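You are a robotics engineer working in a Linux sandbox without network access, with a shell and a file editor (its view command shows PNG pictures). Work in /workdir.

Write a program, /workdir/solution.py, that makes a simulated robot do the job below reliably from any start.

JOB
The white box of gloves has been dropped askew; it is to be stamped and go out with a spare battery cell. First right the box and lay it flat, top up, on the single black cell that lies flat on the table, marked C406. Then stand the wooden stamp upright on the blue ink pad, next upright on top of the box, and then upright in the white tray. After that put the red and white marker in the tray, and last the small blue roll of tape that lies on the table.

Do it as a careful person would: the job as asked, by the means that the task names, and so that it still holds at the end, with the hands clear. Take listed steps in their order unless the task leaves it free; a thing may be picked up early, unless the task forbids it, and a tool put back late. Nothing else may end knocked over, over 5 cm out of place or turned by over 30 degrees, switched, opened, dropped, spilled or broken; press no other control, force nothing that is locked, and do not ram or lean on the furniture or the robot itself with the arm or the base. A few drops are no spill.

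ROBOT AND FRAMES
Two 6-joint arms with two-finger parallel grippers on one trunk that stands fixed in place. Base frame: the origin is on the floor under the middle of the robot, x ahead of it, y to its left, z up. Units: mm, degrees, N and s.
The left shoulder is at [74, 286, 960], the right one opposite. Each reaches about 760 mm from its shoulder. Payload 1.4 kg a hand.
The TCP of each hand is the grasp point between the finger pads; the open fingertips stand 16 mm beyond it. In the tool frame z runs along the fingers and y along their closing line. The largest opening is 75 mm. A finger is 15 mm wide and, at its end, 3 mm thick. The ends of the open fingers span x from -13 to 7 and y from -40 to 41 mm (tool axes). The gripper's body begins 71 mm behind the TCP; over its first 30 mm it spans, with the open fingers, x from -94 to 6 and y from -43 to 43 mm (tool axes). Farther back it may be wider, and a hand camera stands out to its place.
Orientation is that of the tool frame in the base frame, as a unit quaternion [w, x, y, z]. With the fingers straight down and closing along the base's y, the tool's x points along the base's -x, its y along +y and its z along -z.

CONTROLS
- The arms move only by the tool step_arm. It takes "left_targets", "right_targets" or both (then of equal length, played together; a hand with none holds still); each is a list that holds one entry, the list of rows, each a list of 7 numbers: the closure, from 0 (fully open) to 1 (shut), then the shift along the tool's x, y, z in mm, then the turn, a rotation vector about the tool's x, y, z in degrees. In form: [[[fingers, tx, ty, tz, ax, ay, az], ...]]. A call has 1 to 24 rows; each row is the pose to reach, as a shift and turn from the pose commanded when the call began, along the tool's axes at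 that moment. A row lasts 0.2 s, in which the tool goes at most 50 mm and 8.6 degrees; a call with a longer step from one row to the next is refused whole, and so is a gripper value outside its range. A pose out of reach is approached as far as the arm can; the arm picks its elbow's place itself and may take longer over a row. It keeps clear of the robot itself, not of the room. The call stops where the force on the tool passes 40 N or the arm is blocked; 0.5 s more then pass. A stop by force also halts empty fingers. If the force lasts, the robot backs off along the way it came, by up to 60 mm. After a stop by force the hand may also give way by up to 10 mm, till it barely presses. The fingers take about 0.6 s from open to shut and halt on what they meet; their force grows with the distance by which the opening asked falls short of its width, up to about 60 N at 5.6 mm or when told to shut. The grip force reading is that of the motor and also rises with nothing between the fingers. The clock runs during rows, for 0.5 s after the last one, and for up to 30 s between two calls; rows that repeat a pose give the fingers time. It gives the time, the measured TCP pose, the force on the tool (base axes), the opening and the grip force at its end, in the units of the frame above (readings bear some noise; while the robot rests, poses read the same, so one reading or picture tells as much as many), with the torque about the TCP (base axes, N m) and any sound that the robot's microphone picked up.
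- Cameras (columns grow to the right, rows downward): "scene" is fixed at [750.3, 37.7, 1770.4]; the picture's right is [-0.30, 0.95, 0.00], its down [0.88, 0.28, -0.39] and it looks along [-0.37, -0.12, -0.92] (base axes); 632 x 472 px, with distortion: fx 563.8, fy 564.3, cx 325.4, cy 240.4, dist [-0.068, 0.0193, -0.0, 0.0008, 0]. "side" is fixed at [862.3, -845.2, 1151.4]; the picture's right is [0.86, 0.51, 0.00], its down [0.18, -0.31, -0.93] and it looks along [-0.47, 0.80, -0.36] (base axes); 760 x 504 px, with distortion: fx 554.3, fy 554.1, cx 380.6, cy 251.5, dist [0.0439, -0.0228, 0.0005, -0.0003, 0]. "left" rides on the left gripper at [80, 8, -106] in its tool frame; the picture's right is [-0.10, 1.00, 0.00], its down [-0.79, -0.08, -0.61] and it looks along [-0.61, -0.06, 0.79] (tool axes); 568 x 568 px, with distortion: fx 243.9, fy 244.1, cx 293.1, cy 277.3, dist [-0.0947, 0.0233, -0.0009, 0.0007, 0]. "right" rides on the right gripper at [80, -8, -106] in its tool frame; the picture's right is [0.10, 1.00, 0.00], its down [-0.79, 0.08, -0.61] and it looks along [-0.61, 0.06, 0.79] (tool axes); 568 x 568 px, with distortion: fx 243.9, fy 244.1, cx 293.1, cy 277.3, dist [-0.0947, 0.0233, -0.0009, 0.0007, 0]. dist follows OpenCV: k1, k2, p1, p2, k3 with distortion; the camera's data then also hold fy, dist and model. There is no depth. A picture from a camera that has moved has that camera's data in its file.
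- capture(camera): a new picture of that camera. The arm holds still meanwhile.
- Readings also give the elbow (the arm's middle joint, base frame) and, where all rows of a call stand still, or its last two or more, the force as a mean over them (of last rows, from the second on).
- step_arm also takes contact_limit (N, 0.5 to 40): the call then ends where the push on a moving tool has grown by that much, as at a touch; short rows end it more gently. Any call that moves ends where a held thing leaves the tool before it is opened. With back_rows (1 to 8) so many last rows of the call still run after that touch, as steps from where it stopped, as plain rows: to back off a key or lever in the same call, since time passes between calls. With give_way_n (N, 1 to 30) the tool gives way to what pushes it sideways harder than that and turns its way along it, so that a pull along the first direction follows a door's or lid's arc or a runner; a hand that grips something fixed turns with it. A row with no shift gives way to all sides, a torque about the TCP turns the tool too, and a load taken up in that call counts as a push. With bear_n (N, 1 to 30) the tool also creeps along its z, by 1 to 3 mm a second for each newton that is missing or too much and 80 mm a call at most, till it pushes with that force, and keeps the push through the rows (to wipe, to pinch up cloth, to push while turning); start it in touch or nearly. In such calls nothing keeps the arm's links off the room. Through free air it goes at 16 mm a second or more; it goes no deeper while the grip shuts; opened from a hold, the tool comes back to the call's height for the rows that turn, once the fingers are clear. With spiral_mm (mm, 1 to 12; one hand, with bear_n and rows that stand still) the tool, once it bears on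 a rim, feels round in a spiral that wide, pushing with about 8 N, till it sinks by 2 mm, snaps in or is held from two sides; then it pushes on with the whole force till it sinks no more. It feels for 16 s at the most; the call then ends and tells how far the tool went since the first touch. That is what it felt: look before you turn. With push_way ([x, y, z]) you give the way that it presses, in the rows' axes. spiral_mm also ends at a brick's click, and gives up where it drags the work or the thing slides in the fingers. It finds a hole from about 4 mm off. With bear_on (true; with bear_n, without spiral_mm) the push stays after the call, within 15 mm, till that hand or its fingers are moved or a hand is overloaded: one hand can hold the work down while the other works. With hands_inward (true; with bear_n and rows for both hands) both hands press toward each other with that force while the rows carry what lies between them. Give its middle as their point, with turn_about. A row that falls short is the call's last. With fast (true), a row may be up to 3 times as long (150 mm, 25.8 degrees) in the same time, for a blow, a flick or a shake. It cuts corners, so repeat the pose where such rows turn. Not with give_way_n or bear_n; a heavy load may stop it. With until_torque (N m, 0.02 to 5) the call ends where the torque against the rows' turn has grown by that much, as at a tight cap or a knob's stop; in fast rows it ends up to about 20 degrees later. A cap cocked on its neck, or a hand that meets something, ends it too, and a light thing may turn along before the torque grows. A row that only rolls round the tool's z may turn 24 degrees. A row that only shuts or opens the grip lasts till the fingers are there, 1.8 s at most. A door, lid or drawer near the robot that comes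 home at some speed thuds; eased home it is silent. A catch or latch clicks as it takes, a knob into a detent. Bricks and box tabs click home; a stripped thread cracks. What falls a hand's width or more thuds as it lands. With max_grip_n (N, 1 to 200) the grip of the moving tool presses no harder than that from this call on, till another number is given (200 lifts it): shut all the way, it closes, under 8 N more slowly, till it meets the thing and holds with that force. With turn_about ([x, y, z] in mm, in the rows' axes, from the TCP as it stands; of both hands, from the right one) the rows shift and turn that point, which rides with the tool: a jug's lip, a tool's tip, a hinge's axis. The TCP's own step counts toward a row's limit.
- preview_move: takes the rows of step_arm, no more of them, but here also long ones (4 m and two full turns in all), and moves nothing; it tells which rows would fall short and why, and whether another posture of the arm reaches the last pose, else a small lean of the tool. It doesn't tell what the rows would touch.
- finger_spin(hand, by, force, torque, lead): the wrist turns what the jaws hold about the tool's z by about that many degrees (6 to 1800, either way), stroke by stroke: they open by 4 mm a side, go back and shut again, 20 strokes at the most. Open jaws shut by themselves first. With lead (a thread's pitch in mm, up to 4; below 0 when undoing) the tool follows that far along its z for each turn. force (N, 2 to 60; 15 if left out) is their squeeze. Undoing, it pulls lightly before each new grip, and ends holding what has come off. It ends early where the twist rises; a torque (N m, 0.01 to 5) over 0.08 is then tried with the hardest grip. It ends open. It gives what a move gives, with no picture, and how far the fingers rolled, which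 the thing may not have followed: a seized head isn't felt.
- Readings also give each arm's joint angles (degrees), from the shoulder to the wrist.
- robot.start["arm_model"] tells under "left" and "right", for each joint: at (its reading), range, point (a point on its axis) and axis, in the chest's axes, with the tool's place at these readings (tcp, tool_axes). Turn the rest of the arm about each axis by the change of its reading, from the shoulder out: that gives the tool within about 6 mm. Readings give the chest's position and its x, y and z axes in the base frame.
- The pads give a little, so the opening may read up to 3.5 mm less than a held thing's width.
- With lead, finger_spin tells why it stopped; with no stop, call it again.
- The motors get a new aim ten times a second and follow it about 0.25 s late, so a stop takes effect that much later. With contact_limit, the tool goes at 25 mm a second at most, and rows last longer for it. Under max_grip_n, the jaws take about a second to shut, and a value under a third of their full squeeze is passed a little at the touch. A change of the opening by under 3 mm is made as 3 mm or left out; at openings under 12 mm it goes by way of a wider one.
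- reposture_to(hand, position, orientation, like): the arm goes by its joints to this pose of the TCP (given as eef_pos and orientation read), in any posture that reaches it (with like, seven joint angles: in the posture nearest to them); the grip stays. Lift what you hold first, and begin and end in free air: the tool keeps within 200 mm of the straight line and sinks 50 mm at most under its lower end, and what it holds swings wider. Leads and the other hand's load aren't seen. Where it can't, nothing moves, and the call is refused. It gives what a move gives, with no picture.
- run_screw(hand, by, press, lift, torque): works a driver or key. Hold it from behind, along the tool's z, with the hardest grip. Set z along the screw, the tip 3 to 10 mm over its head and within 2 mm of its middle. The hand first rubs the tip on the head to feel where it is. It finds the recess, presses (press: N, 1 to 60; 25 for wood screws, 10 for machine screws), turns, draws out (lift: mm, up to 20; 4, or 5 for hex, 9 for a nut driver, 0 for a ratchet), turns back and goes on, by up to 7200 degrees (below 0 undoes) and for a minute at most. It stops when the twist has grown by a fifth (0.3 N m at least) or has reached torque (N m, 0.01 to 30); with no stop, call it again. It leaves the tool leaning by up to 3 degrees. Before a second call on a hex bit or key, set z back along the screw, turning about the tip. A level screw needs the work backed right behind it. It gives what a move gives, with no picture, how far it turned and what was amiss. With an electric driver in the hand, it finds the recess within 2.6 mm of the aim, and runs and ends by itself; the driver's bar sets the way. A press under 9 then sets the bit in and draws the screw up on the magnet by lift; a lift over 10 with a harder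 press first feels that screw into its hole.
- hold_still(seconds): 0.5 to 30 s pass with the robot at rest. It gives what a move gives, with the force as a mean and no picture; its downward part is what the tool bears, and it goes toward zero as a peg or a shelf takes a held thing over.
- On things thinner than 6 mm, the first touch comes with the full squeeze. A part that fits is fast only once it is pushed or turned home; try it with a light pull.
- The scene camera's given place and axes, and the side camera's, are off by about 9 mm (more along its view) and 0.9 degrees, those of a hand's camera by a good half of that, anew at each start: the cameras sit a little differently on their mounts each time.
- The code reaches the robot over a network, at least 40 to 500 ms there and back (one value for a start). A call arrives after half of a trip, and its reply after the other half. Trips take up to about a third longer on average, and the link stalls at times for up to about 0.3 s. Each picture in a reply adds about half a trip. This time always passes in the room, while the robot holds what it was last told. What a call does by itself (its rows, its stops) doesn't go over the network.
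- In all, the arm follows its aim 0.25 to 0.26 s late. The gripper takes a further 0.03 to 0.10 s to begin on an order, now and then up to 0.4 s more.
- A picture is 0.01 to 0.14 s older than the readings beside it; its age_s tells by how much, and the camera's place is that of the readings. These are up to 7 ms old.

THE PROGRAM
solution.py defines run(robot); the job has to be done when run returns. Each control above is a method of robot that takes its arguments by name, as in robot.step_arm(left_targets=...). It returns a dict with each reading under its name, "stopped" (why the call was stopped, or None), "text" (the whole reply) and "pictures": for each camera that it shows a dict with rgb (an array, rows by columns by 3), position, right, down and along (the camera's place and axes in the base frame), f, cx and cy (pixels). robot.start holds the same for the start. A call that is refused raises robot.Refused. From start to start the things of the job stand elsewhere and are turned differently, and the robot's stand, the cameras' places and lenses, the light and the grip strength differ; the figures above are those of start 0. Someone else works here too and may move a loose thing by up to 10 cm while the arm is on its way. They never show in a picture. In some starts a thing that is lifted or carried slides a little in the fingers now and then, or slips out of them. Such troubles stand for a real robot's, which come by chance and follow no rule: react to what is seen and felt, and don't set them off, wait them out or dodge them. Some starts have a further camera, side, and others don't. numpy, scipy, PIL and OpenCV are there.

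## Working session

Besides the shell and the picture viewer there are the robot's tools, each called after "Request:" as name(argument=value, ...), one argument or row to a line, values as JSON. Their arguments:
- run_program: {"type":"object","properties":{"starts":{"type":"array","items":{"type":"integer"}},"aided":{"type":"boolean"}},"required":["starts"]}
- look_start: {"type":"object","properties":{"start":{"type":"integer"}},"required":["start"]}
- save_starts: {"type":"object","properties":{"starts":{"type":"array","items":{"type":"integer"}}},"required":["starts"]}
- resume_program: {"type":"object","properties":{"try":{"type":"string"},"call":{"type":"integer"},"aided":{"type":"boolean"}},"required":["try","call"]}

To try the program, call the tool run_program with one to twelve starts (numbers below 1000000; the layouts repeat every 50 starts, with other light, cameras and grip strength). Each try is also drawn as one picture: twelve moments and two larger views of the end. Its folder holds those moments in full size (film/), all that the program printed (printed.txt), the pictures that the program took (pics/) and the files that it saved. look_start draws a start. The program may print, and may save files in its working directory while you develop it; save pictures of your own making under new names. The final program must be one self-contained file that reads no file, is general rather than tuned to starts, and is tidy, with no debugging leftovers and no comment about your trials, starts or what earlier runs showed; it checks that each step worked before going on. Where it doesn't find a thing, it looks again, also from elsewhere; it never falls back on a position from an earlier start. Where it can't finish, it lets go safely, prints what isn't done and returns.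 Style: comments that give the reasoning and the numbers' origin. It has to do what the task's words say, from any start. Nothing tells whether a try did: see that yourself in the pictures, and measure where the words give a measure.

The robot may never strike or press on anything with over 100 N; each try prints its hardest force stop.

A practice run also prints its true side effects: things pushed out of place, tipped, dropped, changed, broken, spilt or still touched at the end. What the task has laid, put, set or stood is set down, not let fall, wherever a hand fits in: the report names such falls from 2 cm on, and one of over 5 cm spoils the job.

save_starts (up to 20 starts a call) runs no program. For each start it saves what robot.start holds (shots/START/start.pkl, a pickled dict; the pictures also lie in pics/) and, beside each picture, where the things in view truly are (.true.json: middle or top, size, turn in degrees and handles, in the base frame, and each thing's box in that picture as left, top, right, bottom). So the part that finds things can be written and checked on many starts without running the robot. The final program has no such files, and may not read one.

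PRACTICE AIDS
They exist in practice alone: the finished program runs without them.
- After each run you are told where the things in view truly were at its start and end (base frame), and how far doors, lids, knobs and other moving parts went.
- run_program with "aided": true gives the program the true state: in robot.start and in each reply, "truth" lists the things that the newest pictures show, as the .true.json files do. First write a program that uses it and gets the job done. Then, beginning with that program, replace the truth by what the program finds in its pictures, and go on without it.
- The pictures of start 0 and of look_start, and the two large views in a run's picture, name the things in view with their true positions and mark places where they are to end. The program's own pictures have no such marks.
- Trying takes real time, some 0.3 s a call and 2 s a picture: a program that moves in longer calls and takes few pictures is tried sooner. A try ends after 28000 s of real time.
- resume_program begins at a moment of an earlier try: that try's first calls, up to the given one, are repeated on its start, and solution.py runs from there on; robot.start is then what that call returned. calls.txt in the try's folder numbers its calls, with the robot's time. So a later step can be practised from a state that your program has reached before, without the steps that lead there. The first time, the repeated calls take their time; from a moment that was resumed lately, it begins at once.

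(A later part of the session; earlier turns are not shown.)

```bash
cd /workdir && cat src/p3_plan.py
```

```text
# ---------------------------------------------------------------- keeping clear

# The robot's shelf, its mast and the feet of its arms, as the fixed cameras show them.
TRUNK = [Solid(cuboid((-60, 180), (-400, 400), (853, 893))), Solid(cuboid((-45, 45), (-45, 45), (893, 1600)))]
TRUNK += [Solid(lathe([(-67, 45), (45, 45)], 8) + arm_base(side)) for side in (-1, 1)]
FINGERTIP = np.array([6.5, 0, 16.5])
TOO_RISKY = 4       # about 2 mm of overlap at the fingertips, to which the soft arm gives way


class Room:
    """What one arm has to keep clear of, as the world is known now; the other arm is parked aside."""

    def __init__(self, world, hand, handled=None, carried=False):
        self.world, self.hand, self.side = world, hand, SIDE[hand]
        solids = {name: SHAPES[name].solids for name in world.lying() if not (carried and name == handled)}
        if handled == 'box' and 'tray' in solids:
            # Level fingers could pass its thin walls unnoticed, between the points that stand for them.
            solids['tray'] = [Solid(SHAPES['tray'].corners)]
        # The stamp topples and the marker rolls at a touch, and the cell would hold up the finger under the box.
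        margins = {'stamp': 10, 'marker': 4, 'cell': 2, handled: 0}
        self.obstacles = [(world.pose(name), solids[name], margins.get(name, 0)) for name in solids]
        self.obstacles += [(np.eye(4), [solid], 0) for solid in TRUNK]
        if 'console' in world.anchor:
            self.obstacles += [(world.pose('console'), [solid], 0) for solid in FIXTURE]

    def risk(self, points, radii, error):
        """For each set of balls: every obstacle adds 1 if they touch it, and e times less for each
        `error` of room that is left."""
        sets, spots = points.shape[:-1], np.ascontiguousarray(points.reshape(-1, 3).T, 'f4')
        radii, error = (np.broadcast_to(np.float32(a), sets).ravel() for a in (radii, error))
        worst = [((spots[2] - TABLE_Z - radii) / error).reshape(sets).min(-1)]
        for T, solids, margin in self.obstacles:
            corners, into = np.vstack([solid.corners for solid in solids]).astype('f4'), inverse(T).astype('f4')
            local = into[:3, :3] @ spots + into[:3, 3:]
            # The gap to a box around all its solids is good enough for what is far from it.
            gap = np.maximum(corners.min(0)[:, None] - local, local - corners.max(0)[:, None]).max(0)
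            close = np.flatnonzero(gap < radii + margin + 6 * error)
            gap[close] = np.min([(solid.planes[:, :3] @ local[:, close] + solid.planes[:, 3:]).max(0)
                                 for solid in solids], 0)
            worst.append(((gap - radii - margin) / error).reshape(sets).min(-1))
        return np.exp(-np.maximum(worst, -8)).sum(0)

    def arm_risk(self, q, opening, load=np.empty((0, 3)), slack=0):
        """The risk at joint readings q, with a load given by points in the tool's frame."""
        q = q + self.world.part((self.hand, 'joints'), None)
        T = forward(self.side, q)[0]
        finger = FINGER_POINTS + opening / 2 * Y
        points = np.vstack([finger, finger * [1, -1, 1], load])
        centres, radii = arm_balls(self.side, q)
        centres, radii = centres[..., :-3, :], np.r_[np.zeros(len(points)), radii[:-3]]    # not those at the shoulder
        points = np.concatenate([carry(T, points), centres], -2)
        # After a close look the fingertips are good to 1.5 mm, and the hand's attitude to 1.2 degrees.
        away = length(points - carry(T, FINGERTIP[None]))[0]
        error = 1.5 + slack + .02 * np.minimum(away, 250)
        return self.risk(points + self.world.part((self.hand, 'base'), None), radii, error)

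    def reach_cost(self, poses):
        """Joint readings for stances, and what it costs that they are near the joints' limits or near a
        pose that has gone wrong."""
        q = self.world.reading_for(self.hand, poses)
        room = joint_room(q).min(-1)
        cost = np.where(room > 1.5, 3 * np.exp(-np.maximum(room, 0) / 4), np.inf)
        for T in (T for hand, T in self.world.troubles if hand == self.hand):
            cost += 4 * np.exp(-length(carry(poses[:, 0] - T, np.array([FINGERTIP, (-94, 0, -70)]))).max(-1) / 20)
        return q, cost

    def touch_cost(self, q, opening, slack=0):
        """For sets of joint readings: 4 for the worst risk of 1."""
        risk = self.arm_risk(q.reshape(-1, 6), opening, slack=slack).reshape(q.shape[:-1]).max(-1)
        return np.where(risk < TOO_RISKY, 4 * risk, np.inf)

    def route(self, start, goal, opening, load=np.empty((0, 3))):
        """Joint readings to pass on the way to the goal, joined by straight lines in joint space;
        None if every way tried runs into something."""
        def leg_cost(a, b):
            travel = joint_travel(self.side, a, b)
            steps = np.linspace(a, b, int(travel / 15) + 2)
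            # On its way the arm strays a few millimetres more than where it is watched.
            risk = self.arm_risk(steps, opening, load, slack=2.5)
            return np.inf if risk.max() > limit else travel * (1 / 300 + risk.mean() / 4)

        limit = max(1, 1.2 * self.arm_risk(np.array([start, goal]), opening, load, slack=2.5).max())
        ups, downs = ([(above, leg_cost(q, above))
                       for above in [q] + [raised(self.side, q, height) for height in (30, 70, 130, 200)]]
                      for q in (start, goal))
        ways = [(up + leg_cost(a, b) + down, [a, b]) for i, (a, up) in enumerate(ups)
                for j, (b, down) in enumerate(downs) if up + down < np.inf and (abs(i - j) < 2 or i * j == 0)]
        if not any(cost < np.inf for cost, _ in ways) and not len(load):
            middle = np.array([0., 10, 85, 75, 90, 0])      # high and close to the robot, fingers down
            ways = [(up + leg_cost(a, middle) + leg_cost(middle, b) + down, [a, middle, b])
                    for a, up in ups for b, down in downs if up + down < np.inf]
        cost, stops = min(ways, key=lambda way: way[0], default=(np.inf, None))
        if cost == np.inf:
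            return None
        return [q for q in stops if q is not start and q is not goal] + [goal]


def joint_travel(side, a, b):
    """About how far the hand goes between two sets of joint angles; a degree of turn counts as 4 mm."""
    T = forward(side, np.linspace(a, b, 7))[0]
    cosine = (np.einsum('nij,nij->n', T[1:, :3, :3], T[:-1, :3, :3]) - 1) / 2
    return 6 * max(length(np.diff(T[:, :3, 3], axis=0)).max(), 4 * np.degrees(np.arccos(min(cosine.min(), 1))))


# ---------------------------------------------------------------- grasps and set-downs

HOVER = 55 * Z      # high enough for the open fingers to pass over what they are to take


class Grasps:
    """Ways to take a thing, as arrays with one entry for each.

    hold: the tool's pose in the thing's frame.
    way_out: the shift in the thing's frame that frees the fingers; None if they leave upward.
    """

    def __init__(self, hold, cost, width, opening, way_out=None):
        self.hold, self.cost, self.width, self.opening, self.way_out = hold, cost, width, opening, way_out

    def stand_off(self, T, index):
        """The shift that frees the fingers from the thing at T."""
        if self.way_out is None:
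            return HOVER + 0 * T[..., :3, 3]
        return (T[..., :3, :3] @ self.way_out[index][..., None])[..., 0]


def _from_above(middle, headings, tilts, contacts, width, opening):
    """Grasps with a level closing line, about which the fingers lean; leaning is what lengthens the reach.
    contacts: where the thing's middle may lie between the pads, the better place first."""
    a, tilt, k = grid(headings, tilts, range(len(contacts))).T
    hold = shift(middle) @ turn(Z, a) @ turn(Y, 90 - tilt) @ AHEAD @ shift(-np.array(contacts)[k.astype(int)])
    return Grasps(hold, (tilt / 65) ** 2 + 2 * k, width, opening)


def _pinches():
    """Only the box's 66 mm of height fit between the fingers, so it is pinched by top and bottom,
    with level fingers, somewhere along an edge that stands free."""
    holds, ways, pitches = [], [], []
    for facing, half_length, half_width in ((0, 107, 61), (90, 61, 107), (180, 107, 61), (270, 61, 107)):
        across = half_width - np.r_[8, 14, 20, 28:half_width:16]
        u, depth, skew, roll, pitch = grid(np.r_[across, -across], (17, 21, 26, 34), range(-60, 61, 10), (-90, 90),
                                           (0, 3, 6)).T
        tip = turn(Z, facing) @ shift(np.c_[depth - half_length, u, 0 * u + 33]) @ turn(Z, skew)
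        # Pitching down a little keeps the wrist off the table; the pads' friction holds the box at that angle.
        holds.append(tip @ shift(-10 * X) @ turn(Y, pitch) @ shift(10 * X) @ turn(X, roll) @ AHEAD @ shift(-FINGERTIP))
        ways.append(-(depth[:, None] + 14) * turn(Z, facing)[:3, 0])
        pitches.append(pitch)
    hold, way_out, pitch = (np.concatenate(a) for a in (holds, ways, pitches))
    # The box's 4 N pry the jaws apart the harder, the shorter the pads' hold is along the lever.
    pad = grid(np.arange(-34, 8, 3), [0], np.arange(-26, 17, 3))
    pad = carry(hold, pad[pad[:, 0] > np.interp(-pad[:, 2], -FINGER[:, 0], FINGER[:, 1])])[..., :2]
    inside = (abs(pad) < (105, 59)).all(-1)
    middle = (pad * inside[..., None]).sum(1) / np.maximum(inside.sum(1), 1)[:, None]
    along = np.einsum('npk,nk->np', pad - middle[:, None], unit(middle))
    extent = np.sqrt(12 * (along ** 2 * inside).sum(1) / np.maximum(inside.sum(1), 1))
    prying = 4 * length(middle) / np.maximum(extent, 1)
    freed = ~(abs(pad + way_out[:, None, :2]) < (115, 69)).all(-1).any(-1)
    keep = freed & (prying < 36)        # the grip has about 60 N
    return Grasps(hold[keep], ((prying / 24) ** 3 + (pitch / 8) ** 2)[keep], 66, 75, way_out[keep])


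# The marker, the tape and a fallen stamp are so low that only the fingers' tips get below their middle.
GRASPS = {'box': _pinches(),
          'stamp': _from_above(62 * Z, range(0, 360, 15), (-55, -48, -20, 0, 15, 30, 40, 50, 60, 68, 75),
                               [(-3, 0, -2), (1, 0, 7)], 31, 56),
          'marker': _from_above(9 * Z, (0, 180), range(-40, 61, 5), [(3.5, 0, 10)], 17, 42),
          'tape': _from_above(10.5 * Z, range(0, 360, 10), (0, 10, 20, 30, 38, 46, 54), [(3, 0, 10)], 62, 75)}


# Where things go in the tray, in the order in which they come: spots as (to the left, away from the robot),
# and the room wanted around them.  The marker lies aslant, so that the left arm can lean along it.
BERTHS = {'stamp': ([(-62, -28)], 0), 'marker': (np.linspace((35, -50), (-50, 50), 9), 18), 'tape': ([(52, 22)], 40)}


def set_downs(world, name, goal):
    """Poses in which the thing may end, in the goal's frame, and what each costs."""
    if goal == 'cell':
        # The box's middle stays at least 28 mm inside the cell's edges.
        spots = grid(range(-36, 37, 6), range(-30, 31, 6), range(0, 360, 10))
        x, y, a = spots[length(spots[:, :2]) < 39].T
        cost = (x ** 2 + y ** 2) / 18 ** 2 + np.sqrt(abs(np.sin(np.radians(a))))     # squarely on it is tidiest
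    elif goal == 'pad':
        # Turned by 20 degrees, the stamp's 62 x 32 mm still fit on the 96 x 58 mm of ink.
        x, y, a = grid((-10, 0, 10), [0], (-20, -10, 0, 10, 20, 160, 170, 180, 190, 200)).T
        cost = (x / 20) ** 2 + (np.sin(np.radians(a)) / .5) ** 2
    elif goal == 'box':
        x, y, a = grid(range(-45, 46, 15), range(-24, 25, 12), range(0, 360, 15)).T
        cost = (x / 40) ** 2 + (y / 25) ** 2
    elif goal == 'free spot':
        x, y, a = grid((-15, 0, 15), (-15, 0, 15), range(0, 360, 15)).T
        cost = (x ** 2 + y ** 2) / 20 ** 2
    else:
        x, y, a = grid(range(-72, 73, 8), range(-48, 49, 8), range(0, 360, 15)).T
        T = world.pose('tray')
        berths = {key: np.array(spots) * np.sign([T[1, 0], T[0, 1]]) for key, (spots, _) in BERTHS.items()}
        cost = (length(np.c_[x, y] - berths[name].mean(0)) / 30) ** 2
        points = carry(shift(np.c_[x, y, 0 * x]) @ turn(Z, a), surface(name))[..., :2]
        for later in list(BERTHS)[list(BERTHS).index(name) + 1:]:
            gap = length(points[:, :, None] - berths[later]).min((1, 2)) - BERTHS[later][1]
            cost += 3 * np.exp(-np.maximum(gap, -6) / 6)
        keep = (cost < 14) & (abs(points) < (91, 66)).all((1, 2))
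        x, y, a, cost = x[keep], y[keep], a[keep], cost[keep]
    return shift(np.c_[x, y, 0 * x + rest_height(name, goal)]) @ turn(Z, a), cost


def surface(name):
    """Some 80 points that stand for a thing while it is carried."""
    edges = SHAPES[name].edges
    return edges[::len(edges) // 80 + 1, :3]


def stance(T, stand_off):
    """The poses that the tool passes around a grasp or a set-down at T."""
    return np.stack([T, shift(stand_off / 2) @ T, shift(stand_off) @ T, shift(HOVER) @ T], -3)


def strain_cost(side, q, hold):
    """The box's weight keeps the TCP under its aim.  Friction adds some 12 mm to that, and an arm that
    rests 80 mm off its aim counts as blocked.  That aim, too, should lie within the joints' limits."""
    aim = q - bending(side, q, hold)
    sunk = length((forward(side, aim)[0] - forward(side, q)[0])[..., :3, 3])
    return np.exp((sunk - 60) / 5) + np.maximum(-joint_room(aim), 0) / 2


def best_pairs(world, hand, name, goal, index, hold, cost):
    """Pairs these grasps (by their index in GRASPS, hold and cost) with set-downs.  Gives the best few as
    (cost, position in index, set-down in the goal's frame)."""
    grasps, room = GRASPS[name], Room(world, hand, name, carried=True)
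    local, end_cost = set_downs(world, name, goal)
    ends = world.pose(goal) @ local
    # The thing's lowest 9 mm are left out, as it is meant to touch its support.
    body = np.maximum(surface(name), [-np.inf, -np.inf, 9])
    end_cost = end_cost + 5 * np.minimum(room.risk(carry(ends, body), 0, 2.5), 8)
    total = (cost[:, None] + end_cost).ravel()
    starts = world.reading_for(hand, world.pose(name) @ hold)
    order, found = np.argsort(total), []
    for batch in np.array_split(order, len(order) // 4000 + 1):
        # What follows only adds to the costs, so it ends once no pair can beat the best.
        bound = min([pair[0] for pair in found], default=np.inf)
        if total[batch[0]] > bound:
            break
        g, e = np.divmod(batch, len(ends))
        q, extra = room.reach_cost(stance(ends[e] @ hold[g], grasps.stand_off(ends[e], index[g])))
        so_far = total[batch] + extra + (abs(q[:, 0] - starts[g]).max(-1) / (70 if name == 'box' else 200)) ** 2
        if name == 'box':
            so_far += strain_cost(SIDE[hand], q[:, -1], hold[g])
        keep = np.argsort(so_far)[:min(500, (so_far < bound).sum())]
        if len(keep):
            # Under the box the hand comes down up to 4 mm beside its aim.
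            costs = so_far[keep] + room.touch_cost(q[keep], grasps.opening, slack=1.5 * (name == 'box'))
            found += [(c, g[k], local[e[k]]) for c, k in zip(costs, keep) if c < np.inf]
    return sorted(found, key=lambda pair: pair[0])[:40]


def best_landing(world, hand, name, goal, index, hold):
    """The best set-down for a thing that is held like this, or None.  If it has slid in the fingers, the
    hand may not fit in with the thing level; it then lands on one edge, tipped about the closing line."""
    angles, corners = np.arange(-20, 21, 5), SHAPES[name].corners
    tipped = turn(hold[:3, 1], angles)
    tipped[:, 2, 3] = corners[:, 2].min() - carry(tipped, corners)[..., 2].min(1)
    pairs = best_pairs(world, hand, name, goal, np.full(len(angles), index), tipped @ hold, (angles / 3) ** 2)
    return next((end @ tipped[k] for _, k, end in pairs), None)


def pick_costs(world, hand, name, index):
    """What it costs to take the thing, as it lies now, with each of these grasps."""
    grasps, room, T = GRASPS[name], Room(world, hand, name), world.pose(name)
    poses = stance(T @ grasps.hold[index], grasps.stand_off(T, index))
    q, cost = room.reach_cost(poses)
    keep = np.flatnonzero(cost < np.inf)
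    for batch in np.array_split(keep, len(keep) // 500 + 1) if len(keep) else ():
        cost[batch] += room.touch_cost(q[batch, :3], grasps.opening)
        if name == 'box':
            cost[batch] += strain_cost(SIDE[hand], q[batch, -1], grasps.hold[index[batch]])
    return cost + grasps.cost[index]


def plan(world, name, goal):
    """The best way to bring the thing to its goal, as (cost, hand, index of the grasp, set-down), or None."""
    grasps, options = GRASPS[name], []
    for hand in SIDE:
        cost = pick_costs(world, hand, name, np.arange(len(grasps.cost)))
        index = np.argsort(cost)[:min(200, (cost < np.inf).sum())]
        if len(index):
            options += [(c, hand, index[k], end)
                        for c, k, end in best_pairs(world, hand, name, goal, index, grasps.hold[index], cost[index])]
    for option in sorted(options, key=lambda option: option[0])[:12]:
        _, hand, k, end = option
        start, stop = (world.reading_for(hand, shift(HOVER) @ T @ grasps.hold[k])
                       for T in (world.pose(name), world.pose(goal) @ end))
        load = carry(inverse(grasps.hold[k]), surface(name))
        if Room(world, hand, name, carried=True).route(start, stop, grasps.width, load):
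            return option
    return None


def swept_by(world, option):
    """Points that the arm and the box take up in this way of moving the box."""
    _, hand, k, end = option
    grasps, ends = GRASPS['box'], np.array([world.pose('box'), world.pose('cell') @ end])
    tools = stance(ends @ grasps.hold[k], grasps.stand_off(ends, k))
    parts = (arm_balls(SIDE[hand], world.reading_for(hand, tools))[0], carry(tools, FINGER_POINTS),
             carry(ends, surface('box')))
    return np.vstack([part.reshape(-1, 3) for part in parts])


def in_the_way(world, option):
    """The small thing that makes moving the box much riskier than it need be, and the points from
    which to keep it; None if there is none."""
    state, present = world.saved(), [name for name in SMALL if name in world.anchor]
    world.anchor = {name: T for name, T in world.anchor.items() if name not in present}
    bare = plan(world, 'box', 'cell')
    world.restore(state)
    if bare is None or not present or option and option[0] < bare[0] + 3:
        return None
    swept = swept_by(world, bare)
    return min(present, key=lambda name: length(carry(world.pose(name), surface(name))[:, None] - swept).min()), swept


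def free_spot(world, name, avoid=np.empty((0, 3))):
    """A place for the thing with room around it, near the middle of where both hands reach."""
    spots = grid(range(300, 521, 10), range(-300, 301, 10), [TABLE_Z + 40])
    # Between the things that are on it, there surely is table.
    sides = ConvexHull([world.pose(other)[:2, 3] for other in world.anchor]).equations
    outside = np.maximum((spots[:, :2] @ sides[:, :2].T + sides[:, 2]).max(1), 0)
    points = np.vstack([avoid] + [carry(world.pose(other), np.vstack([SHAPES[other].corners, surface(other)]))
                                  for other in world.lying() if other != name])
    room = np.array([length(points - spot).min() for spot in spots])
    cost = outside / 5 + np.exp((130 - room) / 25) + (length(spots[:, :2] - [400, 0]) / 200) ** 2
    cost[world.floor_under('stamp', spots[:, :2]) > TABLE_Z] = np.inf
    return shift(spots[cost.argmin()] - 40 * Z)
```

```bash
cd /workdir && head -c 29000 src/p4_act.py
```

```text
# ---------------------------------------------------------------- moving

class Hitch(Exception):
    """A step can't go on as planned; the text tells why."""


EMPTY = 5       # an opening under this means that the fingers have shut on nothing


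class Arm:
    """Drives one arm.  step_arm's rows start from the pose last commanded, which is kept as `aim`."""

    def __init__(self, robot, world, hand):
        self.robot, self.world, self.hand, self.side = robot, world, hand, SIDE[hand]
        self.aim = tool_pose(hand, robot.start)
        self.closure = 0.
        # The soft joints are aimed beyond where they are to rest: by `drag` against friction, by the bending
        # that the box makes while the arm is `bearing` it, and by `sag`, which is learnt from what is left.
        self.sag, self.empty_sag, self.drag = np.zeros((3, 6))
        self.bearing = False
        self.grasp = None       # the index of the grasp with which it holds a thing
        self.way_back = None    # while the hand is down among things: the joint readings that free it

    def send(self, poses):
        for first in range(0, len(poses), 24):
            steps = inverse(self.aim) @ poses[first:first + 24]
            turns = Rotation.from_matrix(steps[:, :3, :3]).as_rotvec(degrees=True)
            rows = np.c_[np.full(len(steps), self.closure), steps[:, :3, 3], turns]
            reply = self.robot.step_arm(**{self.hand + '_targets': [rows.tolist()]})
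            self.world.read(reply)
            self.aim = poses[first + len(steps) - 1]
            if reply['stopped'] or 'out of reach' in reply['text']:
                self.aim_anew(reply)
                raise Hitch(f'the {self.hand} arm fell short ({reply["stopped"] or "out of reach"})')

    def braced(self, q):
        """The aim, as joint angles, that holds the arm at the readings q."""
        return q + self.sag - (bending(self.side, q, GRASPS['box'].hold[self.grasp]) if self.bearing else 0)

    def aim_anew(self, reply):
        """A stop makes the measured pose the commanded one.  Under the box the arm has sunk since, so
        there it takes a move to an absolute pose to know the aim again."""
        self.sag, self.drag = np.zeros((2, 6))
        self.aim = forward(self.side, self.braced(self.world.q[self.hand]))[0]
        if self.bearing:
            orientation = np.roll(Rotation.from_matrix(self.aim[:3, :3]).as_quat(), 1)
            self.world.read(self.robot.reposture_to(
                hand=self.hand, position=self.aim[:3, 3].tolist(), orientation=orientation.tolist(),
                like=list(reply[self.hand + '_joint angles'])))

    def glide(self, q, pace):
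        """Goes straight through joint space to the readings q, at `pace` mm a row.  Gives the step by
        which the tool then misses them."""
        drag = FRICTION * np.clip((q - self.world.q[self.hand]) / .2, -1, 1)
        start, self.drag = joints_for(self.side, self.aim) - self.drag + drag, drag
        start, end = np.clip([start, self.braced(q) + drag], JOINT_MIN + [1, 1, 24, 1, 1, 1], JOINT_MAX - 1)
        # The true arm falls behind its readings if a nearly straight elbow moves over 3 degrees a row.
        rows = int(max(joint_travel(self.side, start, end) / pace, abs(end - start)[2] / 3)) + 1
        # The last pose is repeated, so that the arm has settled when a picture follows.
        self.send(forward(self.side, np.vstack([np.linspace(start, end, rows + 1), end]))[0])
        return between(*forward(self.side, np.array([q, self.world.q[self.hand]]))[0])

    def learn_sag(self, q):
        """After a move to q through free air.  Of the first 0.4 degrees missed, some are only the joints' jerks."""
        miss = q - self.world.q[self.hand]
        self.sag = np.clip(self.sag + miss - .5 * np.clip(miss, -.4, .4), -2.5, 2.5)

    def bring(self, T, within=2., pace=12, tries=3):
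        """Brings the tool truly to the nearby pose T, through free air, correcting by the readings."""
        for _ in range(tries):
            q = self.world.reading_for(self.hand, T, here=True)
            miss = self.glide(q, pace)
            self.learn_sag(q)
            if length(miss[:3]) < within and length(miss[3:]) < within:
                break
        if length(miss[:3]) > 20:
            raise Hitch(f'something holds the {self.hand} arm back')

    def relax(self):
        """Aims the arm where it is, so that it neither presses nor springs when the fingers move."""
        self.glide(self.world.q[self.hand], 6)

    def touch_down(self, T):
        """Lowers the tool past T, where its load should touch, till the readings show that it is held up.
        In free air they keep within 3 mm; 7 mm of overtravel make about 3 N."""
        for depth in np.arange(7, max(T[2, 3] - TABLE_Z, 8), 6):
            if self.glide(self.world.reading_for(self.hand, shift(-depth * Z) @ T, here=True), 4)[2] > 4:
                break
        self.relax()

    def set_fingers(self, opening):
        self.closure = 1 - opening / 75
        self.send(np.array([self.aim] * 2))

    def back_out(self):
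        q, self.way_back = self.way_back, None
        if q is not None:
            self.glide(q, 8)
            self.learn_sag(q)


# ---------------------------------------------------------------- the job

STEPS = [('box', 'cell'), ('stamp', 'pad'), ('stamp', 'box'), ('stamp', 'tray'), ('marker', 'tray'), ('tape', 'tray')]
PARKED = np.array([-60., 20, 80, 80, 90, 0])      # high and out to the arm's own side, fingers down
# Joint readings from which a hand's camera overlooks the table.  They differ in every wrist joint,
# which tells these joints' errors apart.
LOOKOUTS = np.array([[5., 8, 85, 70, 90, 0], [25, 25, 78, 55, 72, -20], [35, 22, 80, 58, 112, 25]])


class Job:
    def __init__(self, robot):
        self.robot, self.world = robot, World(robot.start)
        self.arms = {hand: Arm(robot, self.world, hand) for hand in SIDE}
        self.rounds = 0         # how often the hands have looked around
        self.unsure = True      # whether the table has to be surveyed before anything else is done
        self.dropped = set()    # things that have not been set down since they slipped out
        self.attempt = None     # (hand, tool pose) of the grasp or set-down that is under way

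    # -- looking and getting about

    def look(self, camera, seek=()):
        picture = Picture(camera, self.robot.capture(camera=camera)['pictures'][camera])
        return self.world.observe(picture, seek)

    def doubted(self, names=THINGS, trust=.65):
        return [name for name in names if self.world.trust[name] < trust]

    def load(self, hand):
        """The thing in the hand, or None."""
        return next((name for name, holder in self.world.holder.items() if holder == hand), None)

    def travel(self, hand, q, name=None):
        """Takes the hand, with what it holds, to the joint readings q by a free way."""
        world, arm, load = self.world, self.arms[hand], self.load(hand)
        arm.back_out()
        points = carry(inverse(world.tool(hand)) @ world.pose(load), surface(load)) if load else np.empty((0, 3))
        stops = Room(world, hand, name).route(world.q[hand], q, world.opening[hand], points)
        if stops is None:
            raise Hitch(f'there is no free way for the {hand} arm')
        for stop in stops:
            arm.glide(stop, 15 if load == 'box' else 28)
        arm.learn_sag(q)

    def park(self, hands=SIDE):
        for hand in hands:
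            if not self.load(hand) and abs(self.world.q[hand] - PARKED).max() > 8:
                self.travel(hand, PARKED)

    def look_around(self):
        """Looks over the table with each free hand's camera, which also shows the errors of the arm's
        readings.  From the second time on it looks from other places."""
        for hand in SIDE if not any(self.world.holder.values()) else ():
            for q in LOOKOUTS + min(self.rounds, 1) * self.world.random.uniform(-1, 1, (3, 6)) * [15, 5, 0, 15, 15, 20]:
                self.travel(hand, q)
                self.look(hand, self.doubted())
            self.park()
        self.rounds += 1

    def survey(self, needed):
        """Takes stock at the start and after a hitch: what the hands still hold and where the things are."""
        world = self.world
        world.read(self.robot.hold_still(seconds=.6))       # fingers that have lost something shut in this time
        for hand, arm in self.arms.items():
            name = self.load(hand)
            if name and world.opening[hand] < EMPTY:
                T = world.pose(name)
                world.put(name, settled(T, world.floor_under(name, T[None, :2, 3])[0]))
                world.trust[name], arm.way_back = 0, raised(arm.side, world.q[hand], 40)
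                self.dropped.add(name)
            arm.bearing, arm.sag = self.load(hand) == 'box', np.zeros(6)
            arm.back_out()
        self.park()
        self.look('scene', self.doubted())
        if not self.rounds or self.doubted(needed):
            self.look_around()
        for name in self.doubted(needed, .45):
            raise Hitch(f'the {name} is nowhere to be seen')
        self.unsure = False

    # -- taking and putting

    def confirm(self, hand, name):
        if self.look(hand).get(name, 0) < .4:
            self.world.trust[name] = 0
            raise Hitch(f'the {name} is not where it was')

    def take(self, hand, name, index):
        world, arm, grasps = self.world, self.arms[hand], GRASPS[name]

        def pose(share):
            """The tool's pose at this share of the way out from the grasp."""
            T = world.pose(name)
            return shift(share * grasps.stand_off(T, index)) @ T @ grasps.hold[index]

        def check():
            self.confirm(hand, name)
            strayed = length((pose(0) - planned)[:3, 3])
            if strayed > 25 or pick_costs(world, hand, name, np.array([index]))[0] > cost + 3:
                raise Hitch(f'things have shifted around the {name}')

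        cost, planned = pick_costs(world, hand, name, np.array([index]))[0], pose(0)
        self.park([other for other in SIDE if other != hand])
        self.attempt = hand, planned
        self.travel(hand, raised(arm.side, world.reading_for(hand, pose(1.15)), 45), name)
        arm.set_fingers(grasps.opening)
        check()
        for share in (1.15, .85, .4) if name == 'box' else (.8, .35):
            arm.bring(pose(share))
            arm.way_back = world.reading_for(hand, pose(1.15), here=True)
            check()
        arm.empty_sag = arm.sag
        for _ in range(3):
            arm.bring(pose(0), pace=6, tries=2)
            arm.sag = arm.empty_sag         # what was missed here may be due to a touch
            arm.relax()
            self.look(hand)
            # Shutting the fingers centres the thing between them and squares it; the rest of the miss stays.
            T = world.pose(name)
            miss = between(inverse(grasps.hold[index]), inverse(world.tool(hand)) @ T) * [1, 0, 1, 0, 1, 0]
            if length((inverse(pose(0)) @ world.tool(hand))[[0, 2], 3]) < 4.5:
                break
        else:
            raise Hitch(f'the fingers do not get around the {name}')
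        arm.set_fingers(0)
        if not -4.5 < world.opening[hand] - grasps.width < 3:     # the pads give by up to 3.5 mm
            arm.set_fingers(grasps.opening)
            world.trust[name] = 0
            raise Hitch(f'the fingers missed the {name}')
        world.put(name, world.tool(hand) @ nudge(inverse(grasps.hold[index]), miss), GRIPPED, hand)
        arm.grasp, arm.way_back, arm.bearing = index, None, name == 'box'
        self.dropped.discard(name)
        if name == 'box':
            world.loosen((hand, 'posture'), LOADED_ERROR)
            world.loosen('tray', [3, 3, 0, 0, 0, 2])       # it may be dragged along a little
        arm.bring(shift(HOVER) @ T @ grasps.hold[index], 6, pace=8)
        self.attempt = None

    def in_hand(self, hand, name):
        """Looks at the thing in the hand, where it may have slid, and gives the tool's pose in its frame."""
        if self.world.opening[hand] < EMPTY:
            raise Hitch(f'the {name} has slipped out')
        self.look(hand)
        return inverse(self.world.pose(name)) @ self.world.tool(hand)

    def put(self, hand, name, goal):
        """Sets the held thing down on its goal.  False if that can't be done with the hold that it has."""
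        world, arm = self.world, self.arms[hand]

        def pose(height):
            return shift(height * Z) @ world.pose(goal) @ end @ hold

        for _ in range(3):
            hold = self.in_hand(hand, name)
            end = best_landing(world, hand, name, goal, arm.grasp, hold)
            if end is None:
                return False
            if abs(between(world.tool(hand), pose(55))).max() < 15:
                break
            self.travel(hand, world.reading_for(hand, pose(55), here=name == 'box'), name)
            self.look('scene')
        if goal != 'free spot' and self.doubted([goal], .45):
            raise Hitch(f'the {goal} is not where it was')
        self.attempt, arm.way_back = (hand, pose(0)), world.reading_for(hand, pose(55), here=True)
        for height, within in (45, 5), (22, 3):
            arm.bring(pose(height), within, pace=8)
            seen = self.in_hand(hand, name)
            if name == 'box':       # low down, the tray's wall may hide too much of a small thing
                hold = seen
        arm.bring(pose(10), pace=8, tries=2)
        if name == 'box':
            # Aimed as if it were empty, the arm sinks under the box till the cell bears it.
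            arm.bearing, arm.sag = False, arm.empty_sag
            world.fade((hand, 'posture'), POSTURE_ERROR)
            arm.glide(world.reading_for(hand, pose(-3)), 4)
            arm.relax()
        else:
            arm.touch_down(pose(0))
        self.in_hand(hand, name)
        # A good landing is within 4 mm of the expected height, but the joints may jerk the hand up as they relax.
        if abs(between(pose(0), world.tool(hand))[2]) > (8 if name in ('box', 'stamp') else 12):
            raise Hitch(f'the {name} has not come to rest on the {goal}')
        self.let_go(hand, name, world.pose(goal)[2, 3] + rest_height(name, goal))
        self.confirm(hand, name)
        return True

    def let_go(self, hand, name, height):
        """Opens the fingers from a thing that rests at this height, and frees them."""
        world, arm, grasps = self.world, self.arms[hand], GRASPS[name]
        T = settled(world.pose(name), height)
        away = shift(1.15 * grasps.stand_off(T, arm.grasp)) @ world.tool(hand)
        arm.way_back = world.reading_for(hand, away, here=True)
        world.put(name, T, JUST_SET_DOWN)
        arm.set_fingers(grasps.opening)
        arm.back_out()

    # -- the steps

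    def is_on(self, name, goal):
        world = self.world
        if world.holder.get(name) or self.doubted([name, goal], .45):
            return False
        local = inverse(world.pose(goal)) @ world.pose(name)
        half_x, half_y = {'cell': (50, 40), 'pad': (25, 16), 'box': (75, 40), 'tray': (88, 63)}[goal]
        return (abs(local[:3, 3] - rest_height(name, goal) * Z) < (half_x, half_y, 7)).all() and lean(local) < 8

    def advance(self, name, goal):
        """Moves the thing to its goal; or, where that can't be done at once, it or another to a free spot."""
        world = self.world
        held = next(filter(None, map(self.load, SIDE)), None)
        if held is None:
            option = plan(world, name, goal)
            blocker = in_the_way(world, option) if name == 'box' else None
            if blocker or option is None and name != 'box':
                name, goal = blocker[0] if blocker else name, 'free spot'
                world.free_spot = free_spot(world, *blocker or [name])
                option = plan(world, name, goal)
            if option is None:
                raise Hitch(f'no grasp of the {name} leads to the {goal}')
            self.take(option[1], name, option[2])
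        elif held != name:
            name, goal = held, 'free spot'
        hand = world.holder[name]
        if not self.put(hand, name, goal):
            world.free_spot = free_spot(world, name)
            if name == 'box' or not self.put(hand, name, 'free spot'):
                raise Hitch(f'there is no place for the {name}')

    def carry_out(self, name, goal):
        """Brings the thing to its goal; True once it is seen there."""
        needed = [name, goal] + ['tray'] * (name == 'box')      # the fingers have to pass close by the tray
        for _ in range(9):
            try:
                self.attempt = None
                if self.unsure or self.doubted(needed, .45):
                    self.survey(needed)
                # What has fallen into place is still taken up and set down, if it can be.
                if self.is_on(name, goal) and (name not in self.dropped or not plan(self.world, name, goal)):
                    return True
                self.advance(name, goal)
            except (Hitch, self.robot.Refused) as hitch:
                print(f'Trying again: {hitch}.')
                self.unsure = True
                if self.attempt:
                    self.world.troubles.append(self.attempt)
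        return not self.unsure and self.is_on(name, goal)

    def withdraw(self):
        """Lowers what a hand still holds onto whatever is under it, lets go, and parks the arms."""
        for hand, arm in self.arms.items():
            for _ in range(3):
                try:
                    name = self.load(hand)
                    if name:
                        arm.bearing = False
                        arm.touch_down(self.world.tool(hand))
                        self.let_go(hand, name, self.world.pose(name)[2, 3])
                    self.park([hand])
                    break
                except (Hitch, self.robot.Refused) as hitch:
                    print(f'While withdrawing: {hitch}.')


def settled(T, height):
    """The pose in which a thing comes to stand if it is let go at T, nearly upright, on a level surface."""
    return shift(np.r_[T[:2, 3], height]) @ turn(Z, heading(T))


def run(robot):
    job = Job(robot)
    # After the steps, the table is surveyed again, and each thing's last step is repeated if it no longer holds.
    last_steps = list(dict(STEPS).items())
    for done, step in enumerate(STEPS + last_steps):
        job.unsure |= done == len(STEPS)
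        # The box has to lie on the cell before any later step begins.
        if not (job.carry_out(*STEPS[0]) and job.carry_out(*step)):
            for name, goal in STEPS[done:] or [step]:
                print(f'Not done: the {name} on the {goal}.')
            break
    job.withdraw()
```

```bash
cd /workdir && cat harness.py && ls runs/029_start150 && tail -60 runs/029_start150/log.txt | cut -c1-220
```

```text
# ================= development harness (not part of the final program)
import pickle, time, traceback
np.set_printoptions(precision=1, suppress=True, linewidth=200)
_NAMES={'box':('sealed box of gloves',33),'cell':('battery cell',22),'stamp':('rubber stamp',39),'pad':('ink',14),'marker':('marker pen',9),'tray':('white counting tray',20),'tape':('insulating tape',9),'console':('red stop button',71)}
class _D: n=0;log=None;truth={};states=[];moves=[];job=None;t=0
def _log(*a): print(f'[{_D.n}]',*a,file=_D.log,flush=True)
def _truth(r):
    th={t['name']:t for t in r.get('truth') or [] if ('top' not in t or t['name']=='ink') and not (t['name']=='battery cell' and t['centre'][2]>750)}
    return {k:(np.array(th[v].get('centre',th[v].get('top')),float),th[v].get('yaw',0),th[v].get('tilt',0),z) for k,(v,z) in _NAMES.items() if v in th}
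class _Robot:
    def __init__(s,r): s.r=r;s.start=r.start;s.Refused=r.Refused
    def __getattr__(s,k):
        def f(**kw):
            r=getattr(s.r,k)(**kw);_D.n+=1;_D.t=r.get('t',_D.t)
            if k=='capture': _D.pic=r['pictures'][kw['camera']];_D.truth=_truth(r)
            if k=='step_arm':
                _D.reply=r
                if r['stopped'] or 'reach' in r['text'] or 'sound' in r['text'].lower(): _log('TEXT',r['stopped'],[l for l in r['text'].split('\n') if ':' not in l or len(l)>70 or 'sound' in l.lower()])
            return r
        return f
_print=print
def _errs(W,names):
    o=[]
    for n in names:
        if n in _D.truth and n in W.anchor:
            p,yaw,tilt,z=_D.truth[n];o.append((n,carry(W.pose(n),np.array([[0,0,z]]))[0]-p))
    return o
_observe=World.observe
def _obs(W,pic,seek=()):
    t=time.process_time();st=pickle.dumps(W.__dict__)
    T0=W.tool(pic.camera) if pic.camera in SIDE else None
    an=dict(W.anchor);sup=_observe(W,pic,seek);mv=[k for k in W.anchor if W.anchor[k] is not an.get(k)]
    _D.states.append(dict(n=_D.n,cam=pic.camera,state=st,seek=list(seek),meta={k:v for k,v in _D.pic.items() if k!='rgb'},truth=_D.truth,sup=sup))
    e=_errs(W,list(W.anchor));m=np.median([v for _,v in e],0) if e else 0
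    d=between(T0,W.tool(pic.camera)) if T0 is not None else np.zeros(6)
    _log('look',pic.camera,'%.1fs'%(time.process_time()-t),' '.join(f'{k[:3]}{v*100:.0f}' for k,v in sup.items()),'MOVED %s'%mv if mv else '','d %.1f %.1f'%(length(d[:3]),length(d[3:])),'err',' '.join(f'{n[:3]}{length(v-m):.0f}' for n,v in e if length(v-m)>3.5),
         *[f'held {n} {_D.truth[n][:3]} est tilt {lean(W.pose(n)):.0f} w {W.opening[W.holder[n]]}' for n in W.anchor if W.holder[n] and n in _D.truth])
    return sup
World.observe=_obs
_send=Arm.send
def _snd(A,poses):
    q0=A.world.q[A.hand].copy();a0=joints_for(A.side,A.aim)
    try:
        name=next((n for n,h in A.world.holder.items() if h==A.hand),None)
        if name and len(poses)>4 and _D.faults.get(name):
            _D.faults[name][0]-=1
            if _D.faults[name][0]<1:
                share=_D.faults.pop(name)[1];_send(A,poses[:max(1,int(len(poses)*share))]);T=forward(A.side,A.world.q[A.hand])[0]
                A.closure=max(0,1-(A.world.opening[A.hand]+14)/75);_send(A,np.array([A.aim]*3));A.closure=1.
                _send(A,np.array([nudge(A.aim,between(A.aim,T)*k/4) for k in range(1,5)]));_log('PRINT DROP',name,T[:3,3]);A.aim_anew(_D.reply);raise Hitch('emulated drop')
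        _send(A,poses)
    finally: _D.moves.append((_D.n,A.hand,a0,q0,joints_for(A.side,A.aim),A.world.q[A.hand].copy(),dict(A.world.holder),_D.reply[A.hand+'_ft_force'],_D.reply[A.hand+'_grip_width']))
Arm.send=_snd
_bring=Arm.bring
def _brg(A,T,*a,**k):
    n=_D.n;_bring(A,T,*a,**k);d=between(T,A.world.tool(A.hand));_log(' bring',_D.n-n,'miss',d[:3],'%.1f'%length(d[3:]),'z %.0f'%T[2,3])
Arm.bring=_brg
_plan=plan
def plan(W,name,goal,*a,**k):
    t=time.process_time();st=pickle.dumps(W.__dict__);o=_plan(W,name,goal,*a,**k);_D.states.append(dict(n=_D.n,cam='plan',state=st,name=name,goal=goal))
    _log('PLAN' if len(W.anchor)>5 else 'BARE',name,goal.replace(' ',''),'%.1fs'%(time.process_time()-t),o and (round(float(o[0]),1),o[1],int(o[2]),carry(GRASPS[name].hold[o[2]],FINGERTIP[None])[0],o[3][:2,3],round(float(heading(o[3])))));return o
def print(*a,**k):
    if 'file' not in k: _log('PRINT',*a);a=(f'[{_D.n}]',)+a
    _print(*a,**k)
_run=run
def run(robot):
    _D.faults=eval(_FAULTS);_D.n=0;_D.log=open('log.txt','w');_D.states=[];_D.moves=[];t=time.process_time()
    try: _run(_Robot(robot))
    except Exception: traceback.print_exc();traceback.print_exc(file=_D.log)
    finally:
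        pickle.dump((_D.states,_D.moves),open('states.pkl','wb'));print('end t %.0f cpu %.0f'%(_D.t,time.process_time()-t));_D.log.close()
calls.txt
film
film.png
log.txt
pics
printed.txt
solution.py
states.pkl
[231] look left 0.9s box100 pad88 sta96 mar77 con29 cel92 tra84  d 1.1 0.3 err 
[232]  bring 1 miss [-0.7 -0.  -0.9] 0.1 z 761
[234] look left 1.5s box90 pad46 mar74 con59 cel79  d 1.1 0.2 err 
[236]  bring 1 miss [-0.6  2.4 -3.3] 0.5 z 816
[237] look left 4.0s box97 pad89 sta92 con53 cel95 tra98 mar65  d 1.3 0.2 err  held marker (array([448., -63., 802.]), 19.0, 36) est tilt 20 w 15.4
[241] look scene 0.7s box99 pad100 sta96 tap100 con100 cel85 tra100 mar0  d 0.0 0.0 err  held marker (array([570., -28., 787.]), -29.0, 28) est tilt 0 w 15.4
[242] look left 2.6s box91 pad90 sta84 cel94 tra78 mar58  d 0.8 0.3 err  held marker (array([570., -28., 787.]), -29.0, 28) est tilt 0 w 15.4
[243]  bring 1 miss [-0.3  2.4 -3.5] 0.4 z 787
[244] look left 2.5s box82 pad96 sta86 cel92 tra74 mar57  d 2.1 0.3 err  held marker (array([567., -27., 773.]), -29.0, 28) est tilt 0 w 15.4
[245]  bring 1 miss [-0.6  0.1  1.3] 0.3 z 764
[246] look left 2.4s box90 pad97 sta83 cel93 tra73 mar58  d 0.5 0.1 err  held marker (array([568., -28., 754.]), -29.0, 28) est tilt 0 w 15.4
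[247]  bring 1 miss [ 0.6 -0.2  0.8] 0.2 z 752
[250] look left 0.5s box90 sta78 cel80 tra79 mar79  d 0.5 0.1 err  held marker (array([571., -28., 733.]), -29.0, 28) est tilt 1 w 15.4
[253] look left 0.6s box93 pad98 sta86 mar82 cel96 tra80  d 1.2 0.2 err 
[253] PLAN tape tray 1.6s (3.2, 'right', 46, array([0.6, 1.1, 3.2]), array([ 48., -16.]), -120)
[261] look right 0.5s tap100 con93  d 5.3 0.7 err 
[263]  bring 2 miss [ 0.5 -1.1 -0.6] 0.0 z 785
[264] look right 0.4s tap99 con92  d 1.2 0.4 err 
[265]  bring 1 miss [-0.3  0.4  0.9] 0.3 z 760
[266] look right 0.3s tap100 con96  d 1.5 0.1 err 
[268]  bring 2 miss [ 0.2 -0.5  0.9] 0.1 z 741
[270] look right 0.4s tap100 con38  d 1.4 0.0 err 
[273]  bring 2 miss [ 0.6 -0.1 -0.5] 0.1 z 796
[274] look right 0.4s con94 tap98  d 1.0 0.4 err  held tape (array([376., 222., 781.]), 172.0, 0) est tilt 0 w 60.2
[277] PRINT DROP tape [533.3  89.3 826.2]
[277] PRINT Trying again: emulated drop.
[282] look scene 1.1s box99 pad100 sta98 mar100 tap80 con100 cel86 tra97 MOVED ['tape'] d 0.0 0.0 err tap525
[282] PLAN tape tray 0.0s None
[282] PLAN tape freespot 0.0s None
[282] PRINT Trying again: no grasp of the tape leads to the free spot.
[284] look scene 0.5s box99 pad100 sta97 mar100 tap73 con100 cel86 tra97  d 0.0 0.0 err tap525
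[284] PLAN tape tray 0.0s None
[284] PLAN tape freespot 0.0s None
[284] PRINT Trying again: no grasp of the tape leads to the free spot.
[286] look scene 0.5s box99 pad100 sta98 mar100 tap76 con100 cel86 tra97  d 0.0 0.0 err tap525
[286] PLAN tape tray 0.0s None
[286] PLAN tape freespot 0.0s None
[286] PRINT Trying again: no grasp of the tape leads to the free spot.
[288] look scene 0.5s box99 pad100 sta97 mar100 tap72 con100 cel85 tra97  d 0.0 0.0 err tap525
[288] PLAN tape tray 0.0s None
[288] PLAN tape freespot 0.0s None
[288] PRINT Trying again: no grasp of the tape leads to the free spot.
[290] look scene 0.4s box99 pad100 sta98 mar100 tap77 con100 cel86 tra97  d 0.0 0.0 err tap525
[290] PLAN tape tray 0.0s None
[290] PLAN tape freespot 0.0s None
[290] PRINT Trying again: no grasp of the tape leads to the free spot.
[292] look scene 0.5s box99 pad100 sta99 mar100 tap79 con100 cel85 tra97  d 0.0 0.0 err tap526
[292] PLAN tape tray 0.0s None
[292] PLAN tape freespot 0.0s None
[292] PRINT Trying again: no grasp of the tape leads to the free spot.
[294] look scene 0.5s box99 pad100 sta97 mar100 tap78 con100 cel86 tra97  d 0.0 0.0 err tap526
[294] PLAN tape tray 0.0s None
[294] PLAN tape freespot 0.0s None
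[294] PRINT Trying again: no grasp of the tape leads to the free spot.
[296] look scene 0.5s box99 pad100 sta98 mar100 tap77 con100 cel86 tra97  d 0.0 0.0 err tap526
[296] PLAN tape tray 0.0s None
[296] PLAN tape freespot 0.0s None
[296] PRINT Trying again: no grasp of the tape leads to the free spot.
[296] PRINT Not done: the tape on the tray.
[296] PRINT end t 583 cpu 136
```

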